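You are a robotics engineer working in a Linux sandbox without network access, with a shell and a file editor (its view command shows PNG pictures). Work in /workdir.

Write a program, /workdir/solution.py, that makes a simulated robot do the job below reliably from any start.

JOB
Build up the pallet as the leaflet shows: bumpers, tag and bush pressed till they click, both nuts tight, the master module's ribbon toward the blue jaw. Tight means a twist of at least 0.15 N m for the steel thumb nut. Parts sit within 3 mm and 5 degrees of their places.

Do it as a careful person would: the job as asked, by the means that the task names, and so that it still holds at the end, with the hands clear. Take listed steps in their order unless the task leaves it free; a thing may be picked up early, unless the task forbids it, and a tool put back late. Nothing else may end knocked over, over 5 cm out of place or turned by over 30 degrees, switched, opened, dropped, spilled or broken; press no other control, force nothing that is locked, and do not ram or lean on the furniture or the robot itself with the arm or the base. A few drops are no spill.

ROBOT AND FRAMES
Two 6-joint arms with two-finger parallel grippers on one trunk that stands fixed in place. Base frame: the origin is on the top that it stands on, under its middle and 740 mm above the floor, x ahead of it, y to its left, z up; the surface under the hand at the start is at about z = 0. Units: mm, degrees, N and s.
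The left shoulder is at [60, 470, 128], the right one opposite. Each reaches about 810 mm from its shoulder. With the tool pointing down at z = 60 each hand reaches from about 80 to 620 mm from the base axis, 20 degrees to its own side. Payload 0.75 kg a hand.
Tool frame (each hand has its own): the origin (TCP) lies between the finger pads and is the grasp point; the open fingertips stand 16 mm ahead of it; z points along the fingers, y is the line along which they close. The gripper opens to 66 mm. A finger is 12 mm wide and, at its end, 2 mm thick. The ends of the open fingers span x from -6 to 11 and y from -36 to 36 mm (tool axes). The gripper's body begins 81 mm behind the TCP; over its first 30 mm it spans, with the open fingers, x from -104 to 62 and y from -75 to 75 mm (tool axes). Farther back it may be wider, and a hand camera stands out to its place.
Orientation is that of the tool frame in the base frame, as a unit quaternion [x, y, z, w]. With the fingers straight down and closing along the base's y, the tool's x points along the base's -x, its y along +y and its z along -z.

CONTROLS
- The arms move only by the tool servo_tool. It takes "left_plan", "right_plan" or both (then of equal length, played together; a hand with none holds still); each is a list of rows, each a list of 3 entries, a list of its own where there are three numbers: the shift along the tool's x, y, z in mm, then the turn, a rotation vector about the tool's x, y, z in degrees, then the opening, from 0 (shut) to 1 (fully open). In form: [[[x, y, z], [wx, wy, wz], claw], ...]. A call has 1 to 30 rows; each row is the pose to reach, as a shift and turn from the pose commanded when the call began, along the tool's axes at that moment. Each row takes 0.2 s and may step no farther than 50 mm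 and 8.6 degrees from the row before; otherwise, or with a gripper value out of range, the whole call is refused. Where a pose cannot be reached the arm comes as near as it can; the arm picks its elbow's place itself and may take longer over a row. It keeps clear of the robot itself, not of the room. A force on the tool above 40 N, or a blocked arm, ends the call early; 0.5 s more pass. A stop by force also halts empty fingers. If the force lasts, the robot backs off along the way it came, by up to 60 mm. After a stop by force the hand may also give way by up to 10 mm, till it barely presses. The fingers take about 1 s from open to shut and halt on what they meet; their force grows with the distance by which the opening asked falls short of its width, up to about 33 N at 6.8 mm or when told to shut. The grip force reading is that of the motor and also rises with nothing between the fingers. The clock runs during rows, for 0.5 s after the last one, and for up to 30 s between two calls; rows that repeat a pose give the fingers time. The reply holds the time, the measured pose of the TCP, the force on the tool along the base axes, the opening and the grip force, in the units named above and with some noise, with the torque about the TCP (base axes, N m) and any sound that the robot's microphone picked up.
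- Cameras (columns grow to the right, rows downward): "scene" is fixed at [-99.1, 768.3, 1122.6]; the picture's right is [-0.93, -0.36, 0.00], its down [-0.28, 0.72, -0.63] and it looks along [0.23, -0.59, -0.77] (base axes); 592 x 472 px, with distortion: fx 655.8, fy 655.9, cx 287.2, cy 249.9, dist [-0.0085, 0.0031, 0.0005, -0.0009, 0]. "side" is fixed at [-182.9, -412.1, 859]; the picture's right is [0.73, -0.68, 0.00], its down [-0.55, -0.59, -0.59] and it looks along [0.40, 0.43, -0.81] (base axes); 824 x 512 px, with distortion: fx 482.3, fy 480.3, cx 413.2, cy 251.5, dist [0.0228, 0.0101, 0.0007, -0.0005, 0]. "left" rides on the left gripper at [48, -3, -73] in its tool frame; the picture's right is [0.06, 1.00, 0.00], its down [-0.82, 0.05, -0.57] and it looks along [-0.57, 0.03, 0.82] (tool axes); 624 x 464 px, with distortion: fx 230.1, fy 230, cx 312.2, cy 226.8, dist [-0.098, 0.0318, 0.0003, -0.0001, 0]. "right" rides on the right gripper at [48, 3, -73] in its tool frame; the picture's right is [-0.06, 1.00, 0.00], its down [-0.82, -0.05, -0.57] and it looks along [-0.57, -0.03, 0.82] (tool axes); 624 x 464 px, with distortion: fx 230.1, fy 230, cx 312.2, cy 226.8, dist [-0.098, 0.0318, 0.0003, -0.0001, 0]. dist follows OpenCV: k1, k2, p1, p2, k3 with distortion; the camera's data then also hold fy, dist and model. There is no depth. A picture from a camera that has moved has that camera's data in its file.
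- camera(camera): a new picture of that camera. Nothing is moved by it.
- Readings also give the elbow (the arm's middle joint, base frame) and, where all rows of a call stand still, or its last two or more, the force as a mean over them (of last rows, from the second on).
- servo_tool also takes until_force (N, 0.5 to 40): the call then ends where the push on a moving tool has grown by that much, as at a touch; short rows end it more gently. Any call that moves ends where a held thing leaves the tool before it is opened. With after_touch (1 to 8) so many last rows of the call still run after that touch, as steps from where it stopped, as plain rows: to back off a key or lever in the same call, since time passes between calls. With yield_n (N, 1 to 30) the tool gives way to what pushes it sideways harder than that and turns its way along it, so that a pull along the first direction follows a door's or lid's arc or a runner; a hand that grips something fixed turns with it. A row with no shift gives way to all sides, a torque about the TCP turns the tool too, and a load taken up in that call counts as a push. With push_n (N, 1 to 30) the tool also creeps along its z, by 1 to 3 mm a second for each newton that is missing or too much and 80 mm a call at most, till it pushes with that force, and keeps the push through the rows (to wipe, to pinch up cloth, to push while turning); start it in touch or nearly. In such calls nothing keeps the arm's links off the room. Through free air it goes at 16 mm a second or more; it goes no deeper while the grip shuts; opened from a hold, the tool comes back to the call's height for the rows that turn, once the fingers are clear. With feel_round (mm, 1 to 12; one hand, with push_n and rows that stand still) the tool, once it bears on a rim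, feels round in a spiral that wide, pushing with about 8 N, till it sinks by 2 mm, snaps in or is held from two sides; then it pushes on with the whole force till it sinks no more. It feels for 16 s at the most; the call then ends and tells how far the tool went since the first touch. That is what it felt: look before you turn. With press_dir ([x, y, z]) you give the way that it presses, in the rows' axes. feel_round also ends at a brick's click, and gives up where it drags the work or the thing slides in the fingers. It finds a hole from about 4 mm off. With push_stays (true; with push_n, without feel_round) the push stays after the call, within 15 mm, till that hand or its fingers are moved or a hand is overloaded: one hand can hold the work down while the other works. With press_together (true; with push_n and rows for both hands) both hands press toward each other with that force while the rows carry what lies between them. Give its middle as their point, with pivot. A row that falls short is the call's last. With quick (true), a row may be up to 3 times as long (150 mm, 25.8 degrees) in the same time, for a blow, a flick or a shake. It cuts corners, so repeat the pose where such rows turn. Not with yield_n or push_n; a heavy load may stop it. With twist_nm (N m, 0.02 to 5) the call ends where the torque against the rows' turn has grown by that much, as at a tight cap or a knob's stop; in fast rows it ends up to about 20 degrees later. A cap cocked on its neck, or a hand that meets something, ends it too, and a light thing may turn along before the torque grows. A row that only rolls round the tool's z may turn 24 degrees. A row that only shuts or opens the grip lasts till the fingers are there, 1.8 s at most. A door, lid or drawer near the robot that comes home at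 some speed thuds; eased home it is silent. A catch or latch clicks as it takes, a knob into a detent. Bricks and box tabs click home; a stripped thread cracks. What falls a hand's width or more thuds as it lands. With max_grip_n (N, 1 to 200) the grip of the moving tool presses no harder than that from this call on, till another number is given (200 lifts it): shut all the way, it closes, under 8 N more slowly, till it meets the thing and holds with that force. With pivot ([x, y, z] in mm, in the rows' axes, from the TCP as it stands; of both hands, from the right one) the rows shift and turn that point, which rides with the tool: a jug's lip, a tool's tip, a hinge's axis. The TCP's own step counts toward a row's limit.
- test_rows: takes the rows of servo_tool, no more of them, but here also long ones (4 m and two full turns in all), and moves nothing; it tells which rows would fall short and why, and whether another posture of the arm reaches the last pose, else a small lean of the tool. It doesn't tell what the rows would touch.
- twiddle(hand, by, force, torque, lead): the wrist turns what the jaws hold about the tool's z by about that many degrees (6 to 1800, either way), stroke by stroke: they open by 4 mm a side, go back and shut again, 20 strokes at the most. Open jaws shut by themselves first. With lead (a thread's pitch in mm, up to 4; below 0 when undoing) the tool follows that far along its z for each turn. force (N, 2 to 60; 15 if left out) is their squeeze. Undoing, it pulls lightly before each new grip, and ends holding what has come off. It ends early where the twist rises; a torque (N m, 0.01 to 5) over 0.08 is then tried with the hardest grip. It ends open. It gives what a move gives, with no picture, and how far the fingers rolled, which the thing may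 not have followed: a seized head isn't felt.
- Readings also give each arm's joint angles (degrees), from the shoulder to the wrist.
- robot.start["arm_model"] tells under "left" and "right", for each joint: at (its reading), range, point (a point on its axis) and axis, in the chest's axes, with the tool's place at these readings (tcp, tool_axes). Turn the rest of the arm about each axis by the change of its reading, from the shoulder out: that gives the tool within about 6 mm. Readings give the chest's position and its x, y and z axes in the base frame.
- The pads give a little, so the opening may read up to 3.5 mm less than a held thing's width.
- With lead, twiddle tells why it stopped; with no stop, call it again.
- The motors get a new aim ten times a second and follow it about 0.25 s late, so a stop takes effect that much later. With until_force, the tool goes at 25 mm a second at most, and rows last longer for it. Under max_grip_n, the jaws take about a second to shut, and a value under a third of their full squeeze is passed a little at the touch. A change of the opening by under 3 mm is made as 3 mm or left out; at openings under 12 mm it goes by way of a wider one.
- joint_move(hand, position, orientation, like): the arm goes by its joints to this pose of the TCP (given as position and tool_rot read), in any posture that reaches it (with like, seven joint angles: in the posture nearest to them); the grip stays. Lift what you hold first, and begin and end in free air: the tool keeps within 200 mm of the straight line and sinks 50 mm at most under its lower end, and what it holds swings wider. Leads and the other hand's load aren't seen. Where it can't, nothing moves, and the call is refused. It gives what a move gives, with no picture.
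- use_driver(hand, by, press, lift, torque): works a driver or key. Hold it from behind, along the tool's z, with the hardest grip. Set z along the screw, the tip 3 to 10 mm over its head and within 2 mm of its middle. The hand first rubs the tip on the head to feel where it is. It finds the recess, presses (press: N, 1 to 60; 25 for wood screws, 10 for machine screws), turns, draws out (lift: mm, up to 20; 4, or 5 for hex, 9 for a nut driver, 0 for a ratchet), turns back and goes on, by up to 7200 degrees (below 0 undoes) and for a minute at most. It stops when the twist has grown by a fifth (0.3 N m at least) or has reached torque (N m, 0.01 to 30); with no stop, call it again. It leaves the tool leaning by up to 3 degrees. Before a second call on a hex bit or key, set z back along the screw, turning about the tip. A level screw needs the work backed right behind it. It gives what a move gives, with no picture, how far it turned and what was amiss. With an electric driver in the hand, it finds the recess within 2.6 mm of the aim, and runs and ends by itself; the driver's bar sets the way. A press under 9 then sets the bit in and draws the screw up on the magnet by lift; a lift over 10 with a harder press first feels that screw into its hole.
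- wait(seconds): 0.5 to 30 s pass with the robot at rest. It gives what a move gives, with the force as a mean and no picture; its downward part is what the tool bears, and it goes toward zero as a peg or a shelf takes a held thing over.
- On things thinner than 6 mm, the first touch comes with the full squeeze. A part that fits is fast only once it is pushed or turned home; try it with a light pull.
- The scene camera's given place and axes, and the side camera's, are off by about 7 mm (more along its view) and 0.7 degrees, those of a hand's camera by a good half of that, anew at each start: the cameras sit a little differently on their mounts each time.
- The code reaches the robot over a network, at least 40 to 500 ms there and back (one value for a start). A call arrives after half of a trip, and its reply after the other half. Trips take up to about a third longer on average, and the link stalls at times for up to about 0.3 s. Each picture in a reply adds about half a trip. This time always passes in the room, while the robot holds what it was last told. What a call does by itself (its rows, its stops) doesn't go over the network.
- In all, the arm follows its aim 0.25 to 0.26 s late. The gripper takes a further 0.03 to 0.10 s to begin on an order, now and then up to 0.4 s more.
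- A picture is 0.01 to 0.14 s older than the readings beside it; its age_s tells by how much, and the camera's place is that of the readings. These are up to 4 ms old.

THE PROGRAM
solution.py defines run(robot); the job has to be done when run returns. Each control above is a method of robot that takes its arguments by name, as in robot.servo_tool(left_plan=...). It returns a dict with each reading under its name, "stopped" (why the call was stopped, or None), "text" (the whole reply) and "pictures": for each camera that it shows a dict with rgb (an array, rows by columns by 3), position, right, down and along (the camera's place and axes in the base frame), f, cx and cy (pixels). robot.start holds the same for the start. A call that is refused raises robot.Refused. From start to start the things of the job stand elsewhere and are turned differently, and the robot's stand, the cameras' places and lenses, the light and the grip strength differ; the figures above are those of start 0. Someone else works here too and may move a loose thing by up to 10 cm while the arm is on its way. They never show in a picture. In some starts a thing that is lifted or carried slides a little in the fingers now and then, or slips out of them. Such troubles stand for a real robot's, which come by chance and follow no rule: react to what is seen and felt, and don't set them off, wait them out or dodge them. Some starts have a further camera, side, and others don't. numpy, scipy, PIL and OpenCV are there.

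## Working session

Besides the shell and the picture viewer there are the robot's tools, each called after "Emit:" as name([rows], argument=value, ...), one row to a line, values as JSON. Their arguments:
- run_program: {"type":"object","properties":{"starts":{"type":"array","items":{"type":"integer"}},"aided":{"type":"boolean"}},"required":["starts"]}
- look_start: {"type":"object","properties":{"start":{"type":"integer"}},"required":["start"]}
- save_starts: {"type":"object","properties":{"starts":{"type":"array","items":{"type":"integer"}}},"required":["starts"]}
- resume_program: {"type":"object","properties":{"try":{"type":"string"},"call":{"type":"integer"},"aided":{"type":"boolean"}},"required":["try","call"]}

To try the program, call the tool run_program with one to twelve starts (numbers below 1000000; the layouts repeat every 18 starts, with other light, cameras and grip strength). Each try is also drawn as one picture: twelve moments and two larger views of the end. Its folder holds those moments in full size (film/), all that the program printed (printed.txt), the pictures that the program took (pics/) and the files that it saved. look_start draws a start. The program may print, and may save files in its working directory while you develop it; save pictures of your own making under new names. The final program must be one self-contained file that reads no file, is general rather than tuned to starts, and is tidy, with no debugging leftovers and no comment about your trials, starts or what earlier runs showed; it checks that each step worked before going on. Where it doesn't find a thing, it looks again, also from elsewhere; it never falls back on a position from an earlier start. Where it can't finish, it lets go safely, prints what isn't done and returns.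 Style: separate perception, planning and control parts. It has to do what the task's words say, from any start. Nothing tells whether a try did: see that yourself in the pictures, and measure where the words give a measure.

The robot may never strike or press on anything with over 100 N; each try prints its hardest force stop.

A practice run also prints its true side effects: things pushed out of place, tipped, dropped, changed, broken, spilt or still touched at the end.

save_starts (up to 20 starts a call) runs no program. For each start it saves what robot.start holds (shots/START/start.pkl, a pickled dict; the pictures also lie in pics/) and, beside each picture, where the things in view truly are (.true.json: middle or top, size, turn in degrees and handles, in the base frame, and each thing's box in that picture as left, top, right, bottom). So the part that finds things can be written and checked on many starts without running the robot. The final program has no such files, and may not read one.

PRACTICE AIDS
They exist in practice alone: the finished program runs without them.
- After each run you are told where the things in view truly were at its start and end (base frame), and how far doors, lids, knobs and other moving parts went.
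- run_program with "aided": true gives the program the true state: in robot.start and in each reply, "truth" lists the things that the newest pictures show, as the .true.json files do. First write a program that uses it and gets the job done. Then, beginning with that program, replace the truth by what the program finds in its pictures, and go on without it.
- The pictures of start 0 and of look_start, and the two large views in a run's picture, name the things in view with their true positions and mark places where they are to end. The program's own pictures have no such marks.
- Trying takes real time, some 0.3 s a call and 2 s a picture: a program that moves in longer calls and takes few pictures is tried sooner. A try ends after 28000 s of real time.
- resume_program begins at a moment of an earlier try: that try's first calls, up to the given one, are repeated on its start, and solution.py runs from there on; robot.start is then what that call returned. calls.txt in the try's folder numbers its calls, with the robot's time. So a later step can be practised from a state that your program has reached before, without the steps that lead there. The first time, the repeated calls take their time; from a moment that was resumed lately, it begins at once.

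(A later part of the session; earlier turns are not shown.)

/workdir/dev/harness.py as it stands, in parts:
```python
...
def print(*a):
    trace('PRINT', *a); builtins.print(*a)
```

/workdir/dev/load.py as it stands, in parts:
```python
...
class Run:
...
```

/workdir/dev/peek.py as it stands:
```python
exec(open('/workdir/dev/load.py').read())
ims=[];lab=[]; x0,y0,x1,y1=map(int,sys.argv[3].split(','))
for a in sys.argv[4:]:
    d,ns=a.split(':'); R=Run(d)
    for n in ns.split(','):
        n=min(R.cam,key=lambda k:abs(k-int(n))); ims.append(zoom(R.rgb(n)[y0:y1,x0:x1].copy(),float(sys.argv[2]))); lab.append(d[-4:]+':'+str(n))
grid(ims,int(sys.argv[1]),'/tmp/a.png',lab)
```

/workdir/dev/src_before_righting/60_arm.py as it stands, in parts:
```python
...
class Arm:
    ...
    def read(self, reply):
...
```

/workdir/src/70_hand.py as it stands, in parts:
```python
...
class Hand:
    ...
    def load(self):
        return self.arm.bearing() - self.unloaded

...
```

```bash
cd /workdir && cat src/20_models* src/25_parts*; cat dev/tr.py dev/calls.py
```

```text
# ======================================================================================
# What is known beforehand: the gripper, the pallet and the parts (mm)
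# ======================================================================================

DOWN = pose(rotation=np.diag([-1.0, 1.0, -1.0]))
FULL_OPENING = 66.0
TIP_Z = 16.0        # the fingertips along the tool's z
TIP_X = 3.4         # the middle of their ends along the tool's x


def hand_pose(position, yaw, lean=(0, 0, 0)):
    """The tool pointing down, then leant about the base's axes. At yaw 0 its camera looks
    ahead."""
    return pose(position, turn(lean) @ turn((0, 0, yaw))) @ DOWN


def gripper_shape(opening):
    shape = Shape()
    for side in (1, -1):
        def at(x, y, z):
            return x, side * (opening / 2 + y), z
        shape.line(at(8.35, 2.02, 16), at(15.55, 17.79, -20))
        shape.line(at(8.35, -0.08, 16), at(-1.44, -0.08, 16))
        shape.line(at(-1.44, -0.08, 16), at(-21.62, 5.6, -39))
        shape.hull([at(x, y, 16) for x in (8.35, -1.44) for y in (0, 2)]
                   + [at(x, y, -45) for x in (20.5, -23.8) for y in (6.2, 28.7)])
        shape.hull([at(x, y, -31) for x in (18.5, -20) for y in (4.8, 24)]
                   + [at(x, y, z) for x in (26.5, -35) for y in (6, 42) for z in (-38, -100)])
    return shape


TRAY = 3.0          # between the table's top and the floor of a tray
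TRAY_RIM = 14.0
DECK = 14.0         # the pallet's top


def pallet_shape():
    shape = Shape().block(0, 0, 2, DECK - 0.8, 159.6, 159.6)
    for i in (1, -1):
        for j in (1, -1):
            shape.drum(66 * i, 66 * j, DECK, 22, 4, "").circle(66 * i, 66 * j, 23, 2.9)
        shape.drum(58 * i, 0, DECK, 43, 3, "").drum(58 * i, 0, 43, 48.5, 3, "side")
        shape.circle(58 * i, 0, 49.3, 2.7)
    for x in (17, 35):
        shape.drum(x, -58, DECK, 21.5, 2, "").circle(x, -58, 23, 1.15)
    shape.drum(-26, -58, DECK, 17.9, 15.3, "top").drum(0, 58, DECK, 17.9, 14.35, "top")
    return shape.circle(-70, -38, DECK + 0.1, 4.5)


def insert_shape():
    shape = Shape().block(0, 0, 0, 9.8, 44, 32, "foot").rectangle(0, 0, 13.5, 44, 32)
    for i in (1, -1):
        shape.block(20 * i, 0, 0, 13.3, 4, 32, "").block(0, 14 * i, 0, 13.3, 44, 4, "")
        shape.circle(10 * i, 0, 9.8, 2.5)
        for j in (1, -1):
            shape.line((22 * i, 16 * j, 0), (22 * i, 16 * j, 13.5))
    return shape


def plate_shape():
    shape = Shape().block(0, 0, 0, 8, 142, 54).circle(-62, -19, 8, 4.4)
    for x, y in ((-21.75, 0), (-1.75, 0), (19.25, 9), (19.25, -9)):
        shape.drum(x, y, 8, 17, 2, "")
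    return shape.circle(58, 0, 8, 3.5).circle(-58, 0, 8, 3.5)


def nut_shape():
    shape = Shape().drum(0, 0, 5, 15, 12.55, "side foot").drum(0, 0, 0, 5, 6.9, "side foot")
    return shape.circle(0, 0, 15, 12.2).circle(0, 0, 15, 3.1).circle(0, 0, 0, 3.2)


def module_shape():
    shape = Shape(7.0).block(0, 0, 0, 1.8, 33.6, 21.6, "foot")
    shape.block(0, 0, 1.8, 11.4, 31.7, 20.2, "top foot").block(12, 2.7, 11, 24, 5, 5, "")
    shape.drum(3.8, 0, 11.4, 14.9, 7.9, "top").drum(3.8, 0, 14.9, 26.3, 4.8, "top")
    return shape.rectangle(-10.5, 4.4, 11.4, 10.3, 7.2).rectangle(-10.3, -5, 11.4, 9.6, 7.8)


class Paint:
    """Spots on a part and the ranges of their warmth (red against blue), greenness and
    brightness."""

    def __init__(self, x, y, z, radius, warmth, green, bright=(0, 255)):
        self.spots = ring(x, y, z, radius)
        self.ranges = np.array([warmth, green, bright], float)

    def suits(self, colour):
        red, green, blue = colour
        total = red + green + blue + 1e-3
        measures = np.array([(red - blue) / total, (green - (red + blue) / 2) / total, total / 3])
        return bool(((measures >= self.ranges[:, 0]) & (measures <= self.ranges[:, 1])).all())


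GREY = (-0.07, 0.09), (-0.04, 0.04), (75, 255)
BLUE = (-0.5, -0.17), (-0.12, 0.02)
ORANGE = (0.18, 0.6), (-0.12, 0.085)


class Kind:
    """A kind of part. `face` is the height of the face it is known by from above, `period`
    the turn after which it looks the same (0: it is round), `width` what lies between the
    fingers, which close along its y, and `hold` the fingertips' height above its foot.
    A sighting counts if the share `least` of its edges is borne out. When it topples, it
    comes to rest at one of the tilts `falls`, and is then taken at the height `waist`."""

    def __init__(self, name, shape, paints, least, size, face, period, width, hold,
                 falls=(), waist=None):
        self.name, self.shape, self.paints, self.least = name, shape, paints, least
        self.length, self.breadth, self.height = size
        self.face, self.period, self.width, self.hold = face, period, width, hold
        self.radius = np.hypot(*size[:2]) / 2 if period else size[0] / 2
        self.falls, self.waist = falls, waist or self.height / 2

    def lying(self, x, y, floor, bearing, tilt):
        """The pose of such a part on the floor, with its middle over a place and its axis
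        tilted toward a bearing."""
        sine, cosine = np.sin(tilt * RAD), np.cos(tilt * RAD)
        half = self.height / 2
        lift = max([radius * sine - (z - half) * cosine for _, _, *ends, radius in self.shape.drums
                    for z in ends] + [half * cosine])
        return (flat_pose(x, y, floor + lift, bearing) @ pose(rotation=turn((0, tilt, 0)))
                @ pose((0, 0, -half)))


BUMPER = Kind("corner bumper",
              Shape().drum(0, 0, 0, 12.9, 12.0).drum(0, 0, 12.9, 14, 11.1, ""),
              [Paint(0, 0, 14, 6, (0.1, 0.5), (0.055, 0.2))], 0.55, (24, 24, 14), 13, 0, 24, 3.5)
TARGET = Kind("switch target",
              Shape(6.0).block(0, 0, 0, 11.9, 30, 14)
              .circle(9, 0, 11.9, 2.5).circle(-9, 0, 11.9, 2.5),
              [Paint(0, 0, 12, 4, *GREY)], 0.6, (30, 14, 12), 12, 180, 14, 3)
TAG = Kind("data tag",
           Shape().drum(0, 0, 0, 12, 11.9).circle(0, 0, 13, 8.1).circle(0, 0, 13, 6.3),
           [Paint(0, 0, 13, 10, *BLUE)], 0.55, (24, 24, 13), 13, 0, 24, 5.5)
BUSH = Kind("sleeve bush", Shape().drum(0, 0, 1.2, 14, 10.93),
            [Paint(0, 0, 14, 10, (0.04, 0.4), (0.01, 0.12))], 0.55, (22, 22, 14), 14, 0, 22, 5.5)
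PILLAR = Kind("spacer pillar", Shape().drum(0, 0, 0, 20, 8.9).circle(0, 0, 20, 3.3),
              [Paint(0, 0, 20, 6, (-0.03, 0.15), (-0.02, 0.06), (120, 255))],
              0.52, (18, 18, 20), 20, 0, 18, 5)
PLATE = Kind("nest plate", plate_shape(),
             [Paint(0, 0, 8, 24, *GREY), Paint(-62, -19, 8, 1.5, (0.12, 0.6), (-0.15, 0.085))],
             0.42, (142, 54, 17), 8, 360, 54, 2)
NUT = Kind("steel thumb nut", nut_shape(), [Paint(0, 0, 15, 8, *GREY)],
           0.42, (26, 26, 15), 15, 0, 26, 5, (40, 90, 180), 10)
JAW = Kind("jaw block",
           Shape().block(0, 0, 0, 20.8, 14.9, 29.8)
           .circle(0, 9, 20.8, 2.5).circle(0, -9, 20.8, 2.5),
           [Paint(0, 0, 21, 4, *BLUE)], 0.55, (15, 30, 21), 21, 180, 30, 6)
INSERT = Kind("nest insert", insert_shape(), [Paint(0, 0, 9.8, 5, *ORANGE)],
              0.55, (44, 32, 14), 12, 180, 32, 3)
MODULE = Kind("master module", module_shape(),
              [Paint(12.5, -6.5, 11.4, 1.8, (0.08, 0.6), (-0.25, 0.01)),
               Paint(-10.5, 4.4, 11.4, 2.7, (-0.07, 0.16), (-0.07, 0.04), (90, 255)),
               Paint(-10.3, -5, 11.4, 3, (-0.1, 0.15), (0.01, 0.4), (0, 150))],
              0.45, (34, 22, 27), 11.4, 360, 22, 5.5)
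SLEEVE = Kind("lens sleeve", Shape(4.0).drum(0, 0, 0.4, 23, 7.38).circle(0, 0, 23, 5.32),
              [Paint(0, 0, 23, 6.2, (-0.12, 0.12), (-0.06, 0.06), (0, 100))],
              0.6, (15, 15, 23), 23, 0, 15, 13)
KINDS = (BUMPER, TARGET, TAG, BUSH, PILLAR, PLATE, NUT, JAW, INSERT, MODULE, SLEEVE)


class Part:
    """A part with its pose in the base frame, the covariance of that pose, and how well
    the last picture of it bore the pose out."""

    def __init__(self, kind, placed, spread, support):
        self.kind, self.pose, self.spread, self.support = kind, placed, spread, support

    @property
    def position(self):
        """Where its foot is, or would be if it stood upright round the same middle."""
        half = (0, 0, self.kind.height / 2)
        return carry(self.pose, half) - half

    @property
    def toppled(self):
        return tilt_of(self.pose) > 30

    @property
    def top(self):
        kind = self.kind
        return self.position[2] + kind.height + self.toppled * max(kind.radius - kind.height / 2, 0)

    @property
    def merit(self):
        """Decides between sightings in one place; a large part explains more."""
        return self.support * self.kind.radius ** 0.3


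class Held:
    """A part between the fingers: its pose in the tool's axes, as meant and as it is, how well
    a picture bore that out, and where the part was taken from."""

    def __init__(self, kind, meant, tool, origin):
        self.kind, self.meant, self.origin = kind, meant, origin
        self.pose, self.support = inverse(tool) @ origin, None
        self.pose = self.squared()

    def squared(self):
        """The pose, with the part flat against the fingers and midway between them."""
        return nudged(self.meant, twist_between(self.meant, self.pose) * (1, 0, 1, 0, 1, 0))


class Step:
    """A part's seat in the pallet's axes, the height at which the part first meets what
    guides it there, how it is finished, and the earlier step whose part carries the seat."""

    def __init__(self, kind, seat, entry, finish=None, host=None):
        self.kind, self.seat, self.entry = kind, pose(seat), entry
        self.finish, self.host = finish, host

    def __str__(self):
        return "{} at ({:g}, {:g})".format(self.kind.name, *self.seat[:2, 3])


def leaflet():
    """The leaflet's stages in their order. Within a stage the order is free."""
    bush = Step(BUSH, (0, 58, DECK), 17.9, "click")
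    plate = Step(PLATE, (0, 0, 34), 49.3)
    insert = Step(INSERT, (-11.75, 0, 42), 51, host=plate)
    return [[Step(BUMPER, (x, y, DECK), 23, "click") for x in (-66, 66) for y in (-66, 66)],
            [Step(TARGET, (26, -58, DECK), 23)],
            [Step(TAG, (-26, -58, DECK), 17.9, "click")],
            [bush],
            [Step(PILLAR, (x, 0, DECK), 49.3) for x in (-58, 58)],
            [plate],
            [Step(NUT, (x, 0, 42), 49.3, "screw") for x in (-58, 58)],
            [insert],
            [Step(JAW, (19.25, 0, 42), 51, host=plate)],
            [Step(MODULE, (-11.75, 0, 51.8), 55.5, host=insert)],
            [Step(SLEEVE, (0, 58, 17), 28, host=bush)]]
import sys,re
d=sys.argv[1]; lo,hi=(int(sys.argv[2]),int(sys.argv[3])) if len(sys.argv)>3 else (0,1e9)
skip=sys.argv[4].split(',') if len(sys.argv)>4 else []
out=[];last=''
for l in open(f'/workdir/runs/{d}/trace.txt'):
    l=l.rstrip(); m=re.match(r'(\d+) +(\S+) ?(.*)',l)
    if not m: out.append(l); continue
    n,k,r=int(m[1]),m[2],m[3]
    if not lo<=n<=hi or k in skip or k=='STATE': continue
    r=re.sub(r'-0\.0\b','0',r); r=re.sub(r'(\d)\.0\b(?!\d)',r'\1',r); r=re.sub(r'\b0\.(\d)',r'.\1',r)
    if k=='low':
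        mm=re.match(r'\[(.*)\] (\S+) (\S+) ?(.*)',r); r='%s L%.0f%s'%(mm[1],float(mm[2]),mm[4])
        if last=='low': out[-1]+=' | '+r; continue
    last=k; out.append(f'{n} {k} {r}'[:400])
print('\n'.join(out))
exec(open('/workdir/dev/load.py').read())
R=Run(sys.argv[1]); lo,hi=int(sys.argv[2]),int(sys.argv[3]); b=R.builder(lo); z0=None
cams=[k for k in R.cam if k<=lo]; b.calibration.values=R.cam[max(cams)][0]['cal'].copy()
for e in R.log:
    if lo<=e['n']<=hi and e['call']=='servo_tool':
        side='left' if 'left_plan' in e['args'] else 'right'; arm=b.hands[side].arm; arm.read(e['reply']); rows=e['args'][side+'_plan']
        if z0 is None: z0=arm.tool[:3,3].copy()
        print(e['n'],len(rows),fmt(np.array(rows[-1][0])),'%.2f'%rows[-1][2],{k:v for k,v in e['args'].items() if 'plan' not in k} or '','at',fmt(arm.tool[:3,3]-z0),'bear %.0f'%arm.bearing(),'F',fmt(arm.force),'w',arm.width,e['reply'].get('heard') or '',(e['reply']['stopped'] or '')[:30])
```

```bash
cd /workdir && grep -n -E "=====|Trying|Giving|withdraw|STATE" runs/031_start28/printed.txt | cut -c1-170 | grep -v STATE | head -70; ls runs/031_start28
```

```text
1:Trying again: the spacer pillar isn't where it was seen
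2:Trying again: the left arm fell short of its goal
3:Trying again: the left arm fell short of its goal
4:Trying again: the left arm fell short of its goal
5:Trying again: the left arm fell short of its goal
6:Trying again: the left arm fell short of its goal
7:Trying again: the left arm fell short of its goal
8:Trying again: the left arm fell short of its goal
9:Trying again: the left arm fell short of its goal
10:Trying again: the left arm fell short of its goal
11:Trying again: the left arm fell short of its goal
12:Trying again: the left arm fell short of its goal
13:Trying again: the left arm fell short of its goal
14:Trying again: the left arm fell short of its goal
15:Trying again: the left arm fell short of its goal
16:Trying again: the left arm fell short of its goal
17:Trying again: the left arm fell short of its goal
18:Giving up: too many setbacks
19:While withdrawing: the arm was stopped by a force
calls.txt
film
film.png
log.pkl
pics
printed.txt
solution.py
states.pkl
trace.txt
```

```bash
cd /workdir && python3 dev/tr.py 031_start28 200 700 low,centre,press,still | cut -c1-220 | tail -60; cat src/10_geometry* | sed -n '/class Chain/,$p'
```

```text
310 closed 16.80 [-.7 .7 .6 .2 .4 .1]
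315 held (.59 .59) 103 [.3 0 .4 .2 -1.7 0]
324 ===== left spacer pillar at (-58, 0) [142.7 -79.5 .9] 12.12
329 again spacer pillar .06 66 [-11 20.2 1.8 -.6 -.3 0]
329 PRINT Trying again: the spacer pillar isn't where it was seen
331 found ((pillar .93))
331 ===== left spacer pillar at (-58, 0) [67.9 -35.6 1.6] 108.45
333 again spacer pillar .84 67 [-.1 .7 -1.5 -.5 -.9 0]
334 REPLY servo_tool {'left hand out of reach, approached as far as the arm can': "row 3 (row 3: the arm would meet the robot's body; short by 4 mm and 0 degrees)"}
334 PRINT Trying again: the left arm fell short of its goal
334 ===== left spacer pillar at (-58, 0) [67.6 -34.8 .1] 111.53
337 again spacer pillar .90 72 [.1 .4 -.1 .7 .1 0]
338 REPLY servo_tool {'left hand out of reach, approached as far as the arm can': "row 3 (row 3: the arm would meet the robot's body; short by 8 mm and 0 degrees)"}
338 PRINT Trying again: the left arm fell short of its goal
338 ===== left spacer pillar at (-58, 0) [67.8 -34.5 .1] 110.68
339 REPLY servo_tool {'left hand out of reach, approached as far as the arm can': "row 20 (row 20: the arm would meet the robot's body; short by 1 mm and 7 degrees)"}
339 PRINT Trying again: the left arm fell short of its goal
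339 ===== left spacer pillar at (-58, 0) [67.8 -34.5 .1] 110.68
340 REPLY servo_tool {'left hand out of reach, approached as far as the arm can': "row 2 (row 2: the arm would meet the robot's body; short by 0 mm and 4 degrees)"}
340 PRINT Trying again: the left arm fell short of its goal
340 ===== left spacer pillar at (-58, 0) [67.8 -34.5 .1] 110.68
341 REPLY servo_tool {'left hand out of reach, approached as far as the arm can': "row 2 (row 2: the arm would meet the robot's body; short by 0 mm and 4 degrees)"}
341 PRINT Trying again: the left arm fell short of its goal
341 ===== left spacer pillar at (-58, 0) [67.8 -34.5 .1] 110.68
342 REPLY servo_tool {'left hand out of reach, approached as far as the arm can': "row 2 (row 2: the arm would meet the robot's body; short by 0 mm and 6 degrees)"}
342 PRINT Trying again: the left arm fell short of its goal
342 ===== left spacer pillar at (-58, 0) [67.8 -34.5 .1] 110.68
343 REPLY servo_tool {'left hand out of reach, approached as far as the arm can': "row 2 (row 2: the arm would meet the robot's body; short by 0 mm and 6 degrees)"}
343 PRINT Trying again: the left arm fell short of its goal
343 ===== left spacer pillar at (-58, 0) [67.8 -34.5 .1] 110.68
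344 REPLY servo_tool {'left hand out of reach, approached as far as the arm can': "row 2 (row 2: the arm would meet the robot's body; short by 1 mm and 6 degrees)"}
344 PRINT Trying again: the left arm fell short of its goal
344 ===== left spacer pillar at (-58, 0) [67.8 -34.5 .1] 110.68
345 REPLY servo_tool {'left hand out of reach, approached as far as the arm can': "row 2 (row 2: the arm would meet the robot's body; short by 1 mm and 6 degrees)"}
345 PRINT Trying again: the left arm fell short of its goal
345 ===== left spacer pillar at (-58, 0) [67.8 -34.5 .1] 110.68
346 REPLY servo_tool {'left hand out of reach, approached as far as the arm can': "row 2 (row 2: the arm would meet the robot's body; short by 1 mm and 6 degrees)"}
346 PRINT Trying again: the left arm fell short of its goal
346 ===== left spacer pillar at (-58, 0) [67.8 -34.5 .1] 110.68
347 REPLY servo_tool {'left hand out of reach, approached as far as the arm can': "row 2 (row 2: the arm would meet the robot's body; short by 1 mm and 6 degrees)"}
347 PRINT Trying again: the left arm fell short of its goal
347 ===== left spacer pillar at (-58, 0) [67.8 -34.5 .1] 110.68
348 REPLY servo_tool {'left hand out of reach, approached as far as the arm can': "row 2 (row 2: the arm would meet the robot's body; short by 1 mm and 6 degrees)"}
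348 PRINT Trying again: the left arm fell short of its goal
348 ===== left spacer pillar at (-58, 0) [67.8 -34.5 .1] 110.68
349 REPLY servo_tool {'left hand out of reach, approached as far as the arm can': "row 2 (row 2: the arm would meet the robot's body; short by 1 mm and 6 degrees)"}
349 PRINT Trying again: the left arm fell short of its goal
349 ===== left spacer pillar at (-58, 0) [67.8 -34.5 .1] 110.68
350 REPLY servo_tool {'left hand out of reach, approached as far as the arm can': "row 2 (row 2: the arm would meet the robot's body; short by 1 mm and 6 degrees)"}
350 PRINT Trying again: the left arm fell short of its goal
350 ===== left spacer pillar at (-58, 0) [67.8 -34.5 .1] 110.68
351 REPLY servo_tool {'left hand out of reach, approached as far as the arm can': "row 2 (row 2: the arm would meet the robot's body; short by 1 mm and 6 degrees)"}
351 PRINT Trying again: the left arm fell short of its goal
351 ===== left spacer pillar at (-58, 0) [67.8 -34.5 .1] 110.68
352 REPLY servo_tool {'left hand out of reach, approached as far as the arm can': "row 2 (row 2: the arm would meet the robot's body; short by 1 mm and 6 degrees)"}
352 PRINT Trying again: the left arm fell short of its goal
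352 PRINT Giving up: too many setbacks
353 REPLY servo_tool {'stopped': "stopped in row 4 (left hand): the force on the tool passed its limit at 60 N (the readings are from after the stop) (hand on the robot's body); the commanded pose is now the measured one
353 PRINT While withdrawing: the arm was stopped by a force
354 PRINT Not done: spacer pillar at (-58, 0), nest plate at (0, 0), steel thumb nut at (-58, 0), steel thumb nut at (58, 0), nest insert at (-11.75, 0), jaw block at (19.25, 0), master module at (-11.75, 0), lens sleeve
class Chain:
    """The six moving joints of an arm."""

    JOINTS = [0, 1, 3, 4, 5, 6]
    REACH = 599.0       # from the shoulder to the wrist, with the elbow still a little bent

    def __init__(self, model, chest):
        self.rest = np.array(model["at"], float)[self.JOINTS]
        self.limits = np.array(model["range"], float)[self.JOINTS]
        self.points = np.array(model["point"], float)[self.JOINTS] + chest
        axes = np.array(model["axis"], float)[self.JOINTS]
        self.axes = axes / np.linalg.norm(axes, axis=1, keepdims=True)
        self.tool = pose(np.array(model["tcp"]) + chest,
                         Rotation.from_matrix(np.array(model["tool_axes"]).T).as_matrix())
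        self.shoulder = self.points[1]
        self.wrist = carry(inverse(self.tool), self.points[4])
        self.roll_sign = np.sign(self.axes[5] @ self.tool[:3, 2])

    def forward(self, angles):
        """The tool's pose, and its twist in base axes for a degree of each joint."""
        R, shift = np.eye(3), np.zeros(3)
        axes, points = np.empty((6, 3)), np.empty((6, 3))
        for k in range(6):
            axes[k], points[k] = R @ self.axes[k], R @ self.points[k] + shift
            R = R @ turn(self.axes[k] * (angles[k] - self.rest[k]))
            shift = points[k] - R @ self.points[k]
        T = pose(shift, R) @ self.tool
        return T, np.vstack([np.cross(axes, T[:3, 3] - points).T * RAD, axes.T])

    def place(self, angles):
        return self.forward(angles)[0]

    def slack(self, goal):
        """How much farther out the goal could lie."""
        offset = carry(goal, self.wrist) - self.shoulder
        return np.sqrt(max(self.REACH ** 2 - offset[2] ** 2, 0)) - norm(offset[:2])

    def solve(self, goal, angles):
        """The joint angles near the given ones that reach the goal, or come near it."""
        outward = turn((0, 0, self.heading(carry(goal, self.wrist))))[:, 0]
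        goal = pose(outward * min(self.slack(goal), 0)) @ goal
        angles = np.array(angles, float)
        for _ in range(60):
            T, J = self.forward(angles)
            miss = np.r_[goal[:3, 3] - T[:3, 3], turn_vector(goal[:3, :3] @ T[:3, :3].T)]
            step = np.linalg.solve(J.T @ J + 1e-4 * np.eye(6), J.T @ miss)
            size = np.abs(step).max()
            angles += step * min(1.0, 15 / max(size, 1e-9))
            angles[2] = max(angles[2], 20.0)
            if size < 1e-3:
                break
        return angles

    def reaches(self, goal):
        """Whether the joints get to a goal in which the tool leans, with some range to spare."""
        angles = self.rest * (0, 1, 1, 1, 1, 0)
        angles = self.solve(hand_pose(goal[:3, 3], self.heading(goal[:3, 3])), angles)
        angles[5] = self.roll_sign * -wrap(yaw_of(goal @ DOWN) - self.heading(goal[:3, 3]))
        angles = self.solve(goal, angles)
        return bool((np.abs(angles - self.limits.mean(1)) < np.ptp(self.limits, axis=1) / 2 - 8).all()
                    and angles[2] < 150 and abs(angles[3]) < 70 and angles[4] > 30
                    and self.slack(goal) > 10)

    def heading(self, position):
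        return np.arctan2(position[1] - self.shoulder[1], position[0] - self.shoulder[0]) / RAD

    def span(self, position):
        return norm(np.asarray(position)[:2] - self.shoulder[:2])
```

View /workdir/runs/031_start28/film.png

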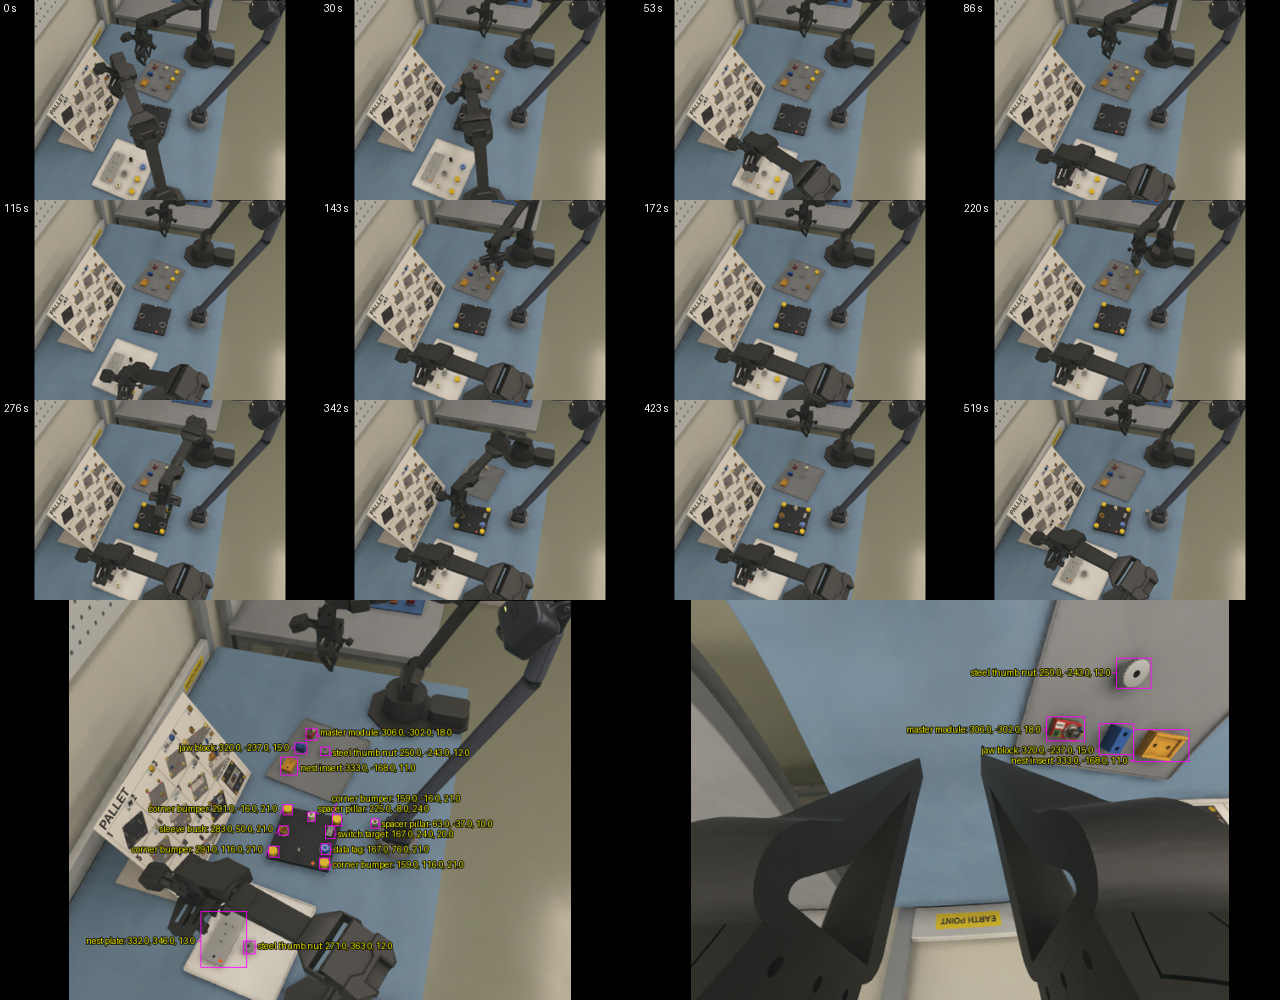

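```bash
cd /workdir && python3 dev/tr.py 031_start33 380 700 low,centre,press,still | cut -c1-200 | head -50; grep -v "^Trying" runs/031_start33/printed.txt | head; grep -n -i "thud\|heard" runs/031_start33/trace.txt | tail -3 | cut -c1-200
```

```text
381 found 
383 found 
385 found 
387 found 
389 found 
391 found 
393 found 
395 found 
397 found 
399 found 
401 found 
404 found 
406 found 
408 found 
410 found 
412 found 
414 found 
416 found 
418 found 
420 found 
423 found 
425 found 
427 found 
429 found 
431 found 
433 found 
435 found 
437 found 
439 found 
441 found 
443 found 
445 found 
448 found 
450 found 
452 found 
454 found 
456 found 
458 found 
460 found 
462 found 
464 found 
464 PRINT Giving up: a nest plate is missing
465 PRINT Not done: nest plate at (0, 0), steel thumb nut at (-58, 0), steel thumb nut at (58, 0), nest insert at (-11.75, 0), jaw block at (19.25, 0), master module at (-11.75, 0), lens sleeve at (0,
Giving up: a nest plate is missing
Not done: nest plate at (0, 0), steel thumb nut at (-58, 0), steel thumb nut at (58, 0), nest insert at (-11.75, 0), jaw block at (19.25, 0), master module at (-11.75, 0), lens sleeve at (0, 58)
```

View /workdir/runs/031_start33/film.png

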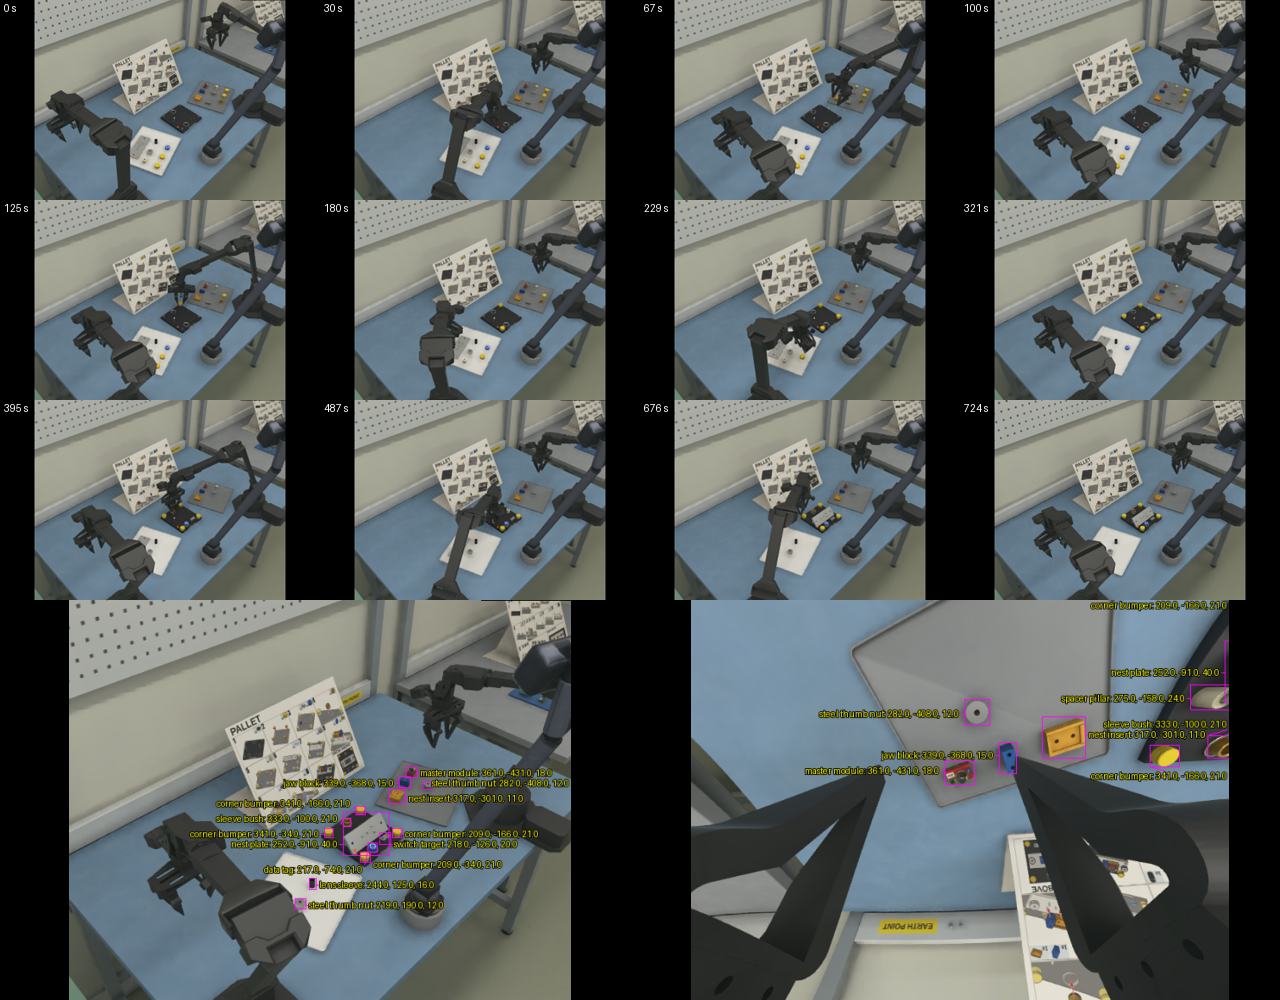

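```bash
cd /workdir && python3 dev/tr.py 031_start33 335 380 centre,press | cut -c1-260 | tail -32; grep -l "plate slipped" runs/*/printed.txt; ls runs | wc -l
```

```text
335 low .3 -.2 13.8 -.1 L-1 | -.4 .1 10.6 -.2 L-0 | 0 .2 8 .1 L-0 | .1 0 6.8 .2 L6 | .2 -.2 6.7 0 L8
339 seated pillar [.2 -.2 .7]
343 at seat ((.91 54 [.4 .2 1.4 .2 .6 0]) (.92 58 [.7 .2 2.3 .3 .8 0]))
343 TRUTH [-1.6 -.9] (14.00 34.00) 0 -68.00
343 ===== left (relay [142 -64]) [278.7 198 4.8] 19.34
347 again nest plate .70 224 [-6.9 4 -2.2 -.3 -.9 .2]
349 again nest plate .67 276 [-.1 -.5 .3 .1 .1 -.1]
350 low .8 .6 3.6 .3 L0 | .1 -.6 .6 0 L0 | -.4 -.1 -1.3 -.1 L4
353 closed 53.30 [.1 1.3 .9 0 -.1 .2]
357 held (.79 .78) 271 [.1 .1 1.4 .2 .2 .2]
358 low -.9 .8 25.2 .2 L0 | .5 .5 25.5 .2 L1 | .6 .2 26 -.2 L4
362 ===== right nest plate at (0, 0) [142.6 -63.7 11] 9.01
365 again nest plate .44 253 [.2 .3 -4.3 -.6 -3.3 .4]
367 again nest plate .49 269 [-1.3 .2 -1.3 0 -.1 .2]
368 low .5 -.5 1.5 -.3 L0 | -.5 0 -1.4 -.1 L-0
370 closed 53.30 [1.4 .6 2 .1 .3 -.3]
372 REPLY servo_tool {'stopped': 'stopped in row 7 (right hand): the held thing left the tool; the commanded pose is now the measured one'}
372 PRINT Trying again: the nest plate slipped out of the fingers
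374 found 
376 found 
379 found 
runs/024_start16/printed.txt
runs/026_start27/printed.txt
runs/031_start33/printed.txt
82
```

```bash
cd /workdir && cat src/45_views* dev/load.py
```

```text
# ======================================================================================
# Perception: finding things in the picture of a hand's camera
# ======================================================================================

class View:
    """A hand camera's picture and where it was taken from."""

    def __init__(self, picture, calibration, side, angles, opening):
        self.picture, self.calibration = picture, calibration
        self.side, self.angles = side, angles
        self.fingers = gripper_shape(opening)

    @property
    def tool(self):
        return self.calibration.tool(self.side, self.angles)

    @property
    def camera(self):
        return self.calibration.camera(self.side, self.angles)

    def in_the_way(self, things):
        """The fingers and the given (shape, pose) pairs, as a Fit takes them."""
        back = inverse(self.camera)
        return [(self.fingers, inverse(self.calibration.mount(self.side)), 1.0)] + [
            (shape, back @ placed, 1.2) for shape, placed in things]

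    def fit(self, shape, guess, spread, things=()):
        """A Fit for a guess in the base frame; its result in that frame is `placed`."""
        fit = Fit(self.picture, shape, inverse(self.camera) @ guess, spread,
                  self.in_the_way(things))
        fit.placed = self.camera @ fit.pose
        return fit

    def support(self, shape, placed, things=()):
        """How well the picture bears out a shape at just this pose."""
        return Outline(self.picture, shape, inverse(self.camera) @ placed,
                       self.in_the_way(things), 3).support()

    def sight_fingers(self):
        fit = Fit(self.picture, self.fingers, *self.calibration.expectation(self.side, None))
        if fit.support > 0.5:
            self.calibration.add(self.side, None, fit)
        return fit

    def sight_pallet(self, shape, things=(), least=0.5):
        """Corrects the calibration by the pallet; tells whether it was where expected."""
        fit = Fit(self.picture, shape, *self.calibration.expectation(self.side, self.angles),
                  self.in_the_way(things))
        seen = fit.support > least and fit.support * fit.count > 30
        if not seen or fit.surprise > 3: trace("pallet", self.side, fit.support, fit.count, fit.count and fit.surprise)  #dev
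        if seen:
            self.calibration.add(self.side, self.angles, fit)
        return seen

    def shows(self, points):
        """The pixels of points in the base frame, and whether the fingers leave them free."""
        seen = carry(inverse(self.camera), points)
        pixels = self.picture.project(seen)
        free = (seen[:, 2] > 0.5 * np.hypot(seen[:, 0], seen[:, 1])) & self.picture.inside(pixels)
        mount = self.calibration.mount(self.side)
        free[free] = ~self.fingers.hides(carry(mount, seen[free]), mount[:3, 3], 2.0)
        return pixels, free

    def has_colours(self, kind, placed, hidden_counts=False):
        """Whether a part of this kind at this pose would explain the colours seen there."""
        def borne_out(paint):
            pixels, free = self.shows(carry(placed, paint.spots))
            if free.mean() < 0.7:
                return hidden_counts
            free &= ~kind.shape.hides(paint.spots + (0, 0, 1.2), eye, 0.0)
            return free.sum() < 4 or paint.suits(
                np.median(self.picture.colours(pixels[None, free])[0], axis=0))

        eye = (inverse(placed) @ self.camera)[:3, 3]
        return all(borne_out(paint) for paint in kind.paints)

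    def bore_shade(self, kind, placed):
        """How bright the bore of a round part is against the face round it, or None if
        neither end of it faces the camera."""
        eye = (inverse(placed) @ self.camera)[:3, 3]
        end = kind.height if eye[2] > 0 else 0.0
        pixels, free = self.shows(carry(placed, np.vstack([ring(0, 0, end, 1), ring(0, 0, end, 5)])))
        if abs(eye[2] - end) < 0.25 * norm(eye) or not free.all():
            return None
        bore, face = self.picture.colours(pixels.reshape(2, -1, 2)).sum(2)
        return float(np.median(bore) / np.median(face))


class TopView:
    """A view redrawn from above, true to scale on a level plane. Columns run along the
    base's x and rows along its y."""

    def __init__(self, view, height, pitch, centre=None, radius=300):
        eye = view.camera[:3, 3]
        if centre is None:
            centre, radius = eye[:2], min(radius, 1.25 * (eye[2] - height))
        self.pitch, self.corner = pitch, np.asarray(centre[:2]) - radius
        knots = np.linspace(0, 2 * radius, 81)
        x, y = np.meshgrid(self.corner[0] + knots, self.corner[1] + knots)
        pixels, free = view.shows(np.c_[x.ravel(), y.ravel(), np.full(x.size, height)])
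        table = np.c_[pixels, free].reshape(81, 81, 3).astype(np.float32)
        at = np.arange(0, 2 * radius, pitch, dtype=np.float32) * np.float32(40 / radius)
        table = cv2.remap(table, *np.meshgrid(at, at), cv2.INTER_LINEAR)
        column, row, width, height = cv2.boundingRect((table[:, :, 2] > 0.6).astype(np.uint8))
        table = table[row:row + max(height, 1), column:column + max(width, 1)]
        self.corner = self.place(row, column)
        self.valid = table[:, :, 2] > 0.6
        self.image = view.picture.colours(table[:, :, :2])

    def place(self, row, column):
        return self.corner + self.pitch * np.hstack([column, row])


def peaks_of(score, apart, most):
    """Rows and columns of the highest local maxima."""
    crest = cv2.dilate(score, np.ones((2 * apart + 1, 2 * apart + 1), np.uint8))
    rows, columns = np.nonzero((score == crest) & (score > 0))
    order = np.argsort(-score[rows, columns])[:most]
    return list(zip(rows[order], columns[order]))


def find_pallet(view, shape, least=0.72):
    """Looks for a dark square of the pallet's size and returns the best Fit there, if any."""
    top = TopView(view, DECK, 4.0, view.camera[:3, 3], 360)
    valid = top.valid.astype(np.float32)
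    shade = np.log(top.image.max(2).clip(20, None))
    dark = np.tanh(4 * (np.percentile(shade[top.valid], 65) - 0.4 - shade)) * valid
    offsets = np.stack(np.meshgrid(*[np.arange(-36, 37) * top.pitch] * 2), axis=2)
    yaws, scores = np.arange(0, 90, 5), []
    for yaw in yaws:
        reach = np.abs(offsets @ turn((0, 0, yaw))[:2, :2]).max(2)
        pattern = np.select([reach < 80, reach < 104], [1, -1], 0).astype(np.float32)
        scores.append(cv2.filter2D(dark, -1, pattern, borderType=cv2.BORDER_CONSTANT))
    scores = np.array(scores, np.float32)
    for row, column in peaks_of(scores.max(0), 15, 2):
        yaw = yaws[scores[:, row, column].argmax()]
        fits = [view.fit(shape, flat_pose(*top.place(row, column), 0, yaw + quarter),
                         variances(6, 6, 8, 3.5, 3.5, 2.5)) for quarter in (0, 90, 180, 270)]
        fits = [view.fit(shape, fit.placed, variances(2, 2, 3, 1.5, 1.5, 1)) for fit in fits]
        best = max(fits, key=lambda fit: fit.support)
        if best.support > least and best.count > 120:
            return best
    return None


def face_pattern(kind, yaw, pitch):
    """The edge field of a part's face as seen from above."""
    points, tangents, _ = kind.shape.edge_points(np.array([0, 0, 1e4]), 0.5e-4 * pitch)
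    on_face = np.abs(points[:, 2] - kind.face) < 2.5
    spin = turn((0, 0, yaw))[:2, :2].T
    half = int(kind.radius / pitch) + 2
    cells = np.rint(points[on_face, :2] @ spin / pitch).astype(int) + half
    pattern = np.zeros((2 * half + 1, 2 * half + 1, 2), np.float32)
    np.add.at(pattern, (cells[:, 1], cells[:, 0]), -doubled(tangents[on_face, :2] @ spin))
    return pattern / on_face.sum()


def likely_places(view, kind, floor, centre, radius):
    """Poses at which the edges of a kind's face match the picture, the best first."""
    pitch = max(0.8, (view.camera[2, 3] - floor) / 220)
    top = TopView(view, floor + kind.face, pitch, centre, radius)
    field = edge_field(top.image, 0.9, 7.0) * top.valid[:, :, None]
    step = np.clip(170 / kind.radius, 2.5, 12)
    yaws = np.linspace(0, 180, int(180 / step), endpoint=False) if kind.period else np.zeros(1)
    best = np.zeros(top.valid.shape, np.float32)
    best_yaw = best.copy()
    for yaw in yaws:
        pattern = face_pattern(kind, yaw, pitch)
        score = sum(cv2.filter2D(field[:, :, k], -1, pattern[:, :, k]) for k in (0, 1))
        best_yaw[score > best], best = yaw, np.maximum(best, score)
    return [flat_pose(*top.place(row, column), floor, best_yaw[row, column] + flip)
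            for row, column in peaks_of(best * (best > 0.12), 5, 25)
            for flip in ((0, 180) if kind.period == 360 else (0,))]


def find_parts(view, kinds, floor=TRAY, centre=None, radius=300):
    """The parts of the given kinds that stand upright at about the floor's height."""
    found = []
    for kind in kinds:
        guesses = [guess for guess in likely_places(view, kind, floor, centre, radius)
                   if view.has_colours(kind, guess)]
        for guess in guesses[:6]:
            fit = view.fit(kind.shape, guess,
                           variances(1.5, 1.5, 2.5, 0.7, 0.7, 3 if kind.period else 0.1))
            if fit.support > kind.least and fit.count > 20 and view.has_colours(kind, fit.placed):
                found.append(Part(kind, fit.placed, fit.spread, fit.support))
    return without_overlaps(found)


def busy_places(view, kind, floor):
    """Places where a patch of a part's size holds edges of all directions, the best first."""
    top = TopView(view, floor + kind.height / 2, 1.5)
    field = edge_field(top.image, 0.9, 7.0) * cv2.erode(top.valid.astype(np.uint8),
                                                        np.ones((7, 7), np.uint8))[:, :, None]
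    blur = 0.7 * kind.radius / top.pitch
    score = (cv2.GaussianBlur(np.linalg.norm(field, axis=2), (0, 0), blur)
             - np.linalg.norm(cv2.GaussianBlur(field, (0, 0), blur), axis=2))
    return [np.r_[top.place(row, column), floor]
            for row, column in peaks_of(score * (score > 0.04), int(blur), 30)]


def identify(views, kind, place, things):
    """The part, standing or toppled, that explains most edges at a place; or None."""
    def fit(view, guess, slip, spin):
        level = twist_map(inverse(guess) @ pose(carry(guess, (0, 0, kind.height / 2))))
        spin = spin if 30 < tilt_of(guess) < 150 else 0.1
        return view.fit(kind.shape, guess,
                        level @ variances(slip, slip, 3, 1, 1, spin) @ level.T, things)

    def score(*fits):
        return sum(fit.count * (fit.support - 0.3) for fit in fits)

    def leads(slip):
        fits = [fit(views[0], kind.lying(*place, bearing, tilt), slip, 10)
                for tilt in (0,) + kind.falls
                for bearing in range(0, 360, 30 if tilt % 180 else 360)]
        return sorted(fits, key=score, reverse=True)

    rough = leads(4.5)[0]
    if rough.support < 0.42:
        return None
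    place = (*carry(rough.placed, (0, 0, kind.height / 2))[:2], place[2])
    best = max(([lead] + [fit(view, lead.placed, 2.5, 4) for view in views[1:]]
                for lead in leads(2.5)[:10]), key=lambda fits: score(*fits))
    support = float(np.mean([fit.support for fit in best]))
    trace("identify", np.array(place), tilt_of(best[0].placed), bearing_of(best[0].placed), [f.count for f in best], [f.support for f in best], score(*best) / len(views))  #dev
    bores = [view.bore_shade(kind, fit.placed) for view, fit in zip(views, best)]
    bore = min([shade for shade in bores if shade is not None], default=len(views) > 1)
    trace("  bores", bore)  #dev
    if support < kind.least or score(*best) < 10 * len(views) or bore > 0.68:
        return None
    return Part(kind, best[0].placed, best[0].spread, support)


def overlap(first, second):
    """Whether the middle of either part lies within the plan of the other."""
    def within(part, other):
        x, y, _ = np.abs(turn((0, 0, -bearing_of(other.pose))) @ (part.position - other.position))
        return x < other.kind.length / 2 + 3 and y < other.kind.breadth / 2 + 3
    return within(first, second) or within(second, first)


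def without_overlaps(parts):
    kept = []
    for part in sorted(parts, key=lambda part: -part.merit):
        if not any(overlap(part, other) for other in kept):
            kept.append(part)
    return kept
import glob,pickle,sys,os,json,time
for f in sorted(glob.glob('/workdir/src/[0-8]*.py')): exec(compile(open(f).read(),f,'exec'))
exec(open('/workdir/dev/show.py').read())
exec(open('/workdir/dev/harness.py').read().split('import builtins')[0])
import copy
def trace(*a):
    if VERBOSE: print(' '.join(fmt(v) for v in a))
VERBOSE=False
np.set_printoptions(precision=2,suppress=True,linewidth=200)
def draw(pic,outs,f=2,crop=None):
    im=zoom(pic.rgb,f).copy()
    for o in outs:
        if o is None or not o.count: continue
        off,w=o.matches(np.zeros(o.count),0.8)
        for p,ww in zip(o.pixels,w):
            cv2.circle(im,tuple(np.round(((p+.5)*f-.5)*8).astype(int)),7,(0,255,0) if ww>.4 else (255,0,0),-1,cv2.LINE_AA,3)
    if crop is not None: im=im[int(crop[1]*f):int(crop[3]*f),int(crop[0]*f):int(crop[2]*f)]
    return im
class Run:
    def __init__(s,d):
        s.d=d; p='/workdir/runs/'+d
        s.log=pickle.load(open(p+'/log.pkl','rb')); s.states=pickle.load(open(p+'/states.pkl','rb'))
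        cams=[e for e in s.log if e['call']=='camera']
        fs=sorted([f for f in glob.glob(p+'/pics/*.png') if not os.path.basename(f).startswith('000_')],key=lambda f:int(os.path.basename(f).split('_')[0]))[-len(cams):]
        s.cam={e['n']:(e,f) for e,f in zip(cams,fs)}
        s.lines=[(int(l.split()[0]),l.rstrip()) for l in open(p+'/trace.txt') if l[0].isdigit()]
    def rgb(s,n): return cv2.imread(s.cam[n][1])[:,:,::-1].copy()
    def builder(s,n):
        if not s.states:
            b=Run('026_start18').builder(0); b.workplace.loose=[]
            for i,e in enumerate(s.log):
                if e['call']=='camera' and i and s.log[i-1]['call']!='camera':
                    r=s.log[i-1]['reply']; sd=e['side']; d=e['reply']['pictures'][sd]
                    given=pose(d['position'],Rotation.from_matrix(np.array([d['right'],d['down'],d['along']],float).T).as_matrix())
                    b.calibration.mounts[sd]=inverse(pose(r[sd+'_position'],Rotation.from_quat(r[sd+'_tool_rot']).as_matrix()))@given
            return b
        ks=[k for k in s.states if k<n] or [min(s.states)]
        return load_state(zlib.decompress(s.states[max(ks)]),None)
    def view(s,n,b=None,after=False):
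        """view, builder; calibration values as before (or after) that picture"""
        e=s.cam[n][0]; b=b or s.builder(n); b.calibration.values=e['cal'].copy()
        if after:
            nxt=[k for k in s.cam if k>n]
            if nxt: b.calibration.values=s.cam[min(nxt)][0]['cal'].copy()
        b.calibration.loosen(0)
        return View(Picture(dict(e['reply']['pictures'][e['side']],rgb=s.rgb(n))),b.calibration,e['side'],e['angles'],e['width']),b
    def truth(s,n): return things(s.cam[n][0]['reply'])
```

```bash
cd /workdir && python3 dev/calls.py 031_start33 356 372; cat > /tmp/q.py <<'E'
exec(open('/workdir/dev/load.py').read())
R=Run('031_start33')
for n in (357,365,367,374,376,379):
    if n in R.cam:
        for t in R.cam[n][0]['reply']['truth']:
            if 'plate' in t['name'] or 'pallet' in t['name']: print(n,{k:v for k,v in t.items() if k not in('boxes','handles')})
E
OMP_NUM_THREADS=1 python3 /tmp/q.py; python3 dev/peek.py 2 1 0,0,624,464 031_start33:357,365,367,374
```

```text
356 3 [0.3 -0.9 23.6] 0.00  at [0.0 0.0 0.0] bear 1 F [1.0 -3.1 1.3] w 53.3  
358 4 [-2.6 3.5 -11.8] 0.00  at [-0.7 2.0 -14.5] bear -6 F [1.7 -16.5 -2.8] w 53.3  
359 1 [-0.5 1.2 2.5] 0.00  at [0.6 1.7 -14.2] bear -5 F [-0.2 -6.7 -3.4] w 53.3  
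360 1 [-1.6 -2.8 1.9] 0.00  at [0.7 1.4 -13.7] bear -2 F [-0.1 5.4 -3.3] w 53.3  
361 1 [0.0 0.0 0.0] 0.98  at [0.7 1.2 -13.2] bear -3 F [-1.3 1.8 -3.0] w 65.5  
362 5 [-1.7 1.1 -46.3] 0.98  at [-1.3 0.7 25.2] bear -4 F [1.0 0.5 -4.5] w 65.5  
363 24 [520.9 20.5 -120.2] 0.98  at [139.5 495.9 134.9] bear -3 F [-1.5 -1.1 -4.4] w 65.5  
364 18 [97.4 399.3 58.3] 1.00  at [3.6 5.9 45.0] bear 1 F [-0.4 -6.6 -1.2] w 65.5  
366 4 [2.5 3.4 43.9] 1.00  at [3.4 5.9 4.4] bear 3 F [-0.2 1.4 3.3] w 65.5  
368 4 [-2.6 4.0 19.9] 1.00  at [3.9 8.4 -16.0] bear 3 F [0.0 0.9 3.1] w 65.5  
369 1 [-0.4 0.7 2.1] 1.00  at [2.9 8.9 -18.9] bear 3 F [0.5 1.3 3.1] w 65.5  
370 1 [0.0 0.0 0.0] 0.00  at [2.4 7.8 -20.1] bear 7 F [-0.9 -3.1 5.9] w 53.3  
371 5 [-3.5 -5.7 -83.8] 0.00  at [1.8 9.5 44.8] bear -7 F [0.7 1.5 -6.2] w 53.3  
372 7 [22.9 -138.6 23.0] 0.00  at [135.2 -26.3 48.6] bear 0 F [0.3 0.0 0.1] w 0.0  stopped in row 7 (right hand):
357 {'name': 'nest plate', 'centre': [140.0, -65.0, 32.0], 'size': [142.0, 54.0, 17.0], 'yaw': -104.0, 'tilt': 1, 'foot_top_z': [23.0, 42.0]}
365 {'name': 'nest plate', 'centre': [141.0, -64.0, 9.0], 'size': [142.0, 54.0, 17.0], 'yaw': -105.0, 'tilt': 0, 'foot_top_z': [0.0, 17.0]}
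367 {'name': 'nest plate', 'centre': [141.0, -64.0, 9.0], 'size': [142.0, 54.0, 17.0], 'yaw': -105.0, 'tilt': 0, 'foot_top_z': [0.0, 17.0]}
374 {'name': 'nest plate', 'centre': [252.0, -91.0, 40.0], 'size': [142.0, 54.0, 17.0], 'yaw': -90.0, 'tilt': 48, 'foot_top_z': [14.0, 66.0]}
376 {'name': 'nest plate', 'centre': [252.0, -91.0, 40.0], 'size': [142.0, 54.0, 17.0], 'yaw': -90.0, 'tilt': 48, 'foot_top_z': [14.0, 66.0]}
379 {'name': 'nest plate', 'centre': [252.0, -91.0, 40.0], 'size': [142.0, 54.0, 17.0], 'yaw': -90.0, 'tilt': 48, 'foot_top_z': [14.0, 66.0]}
```

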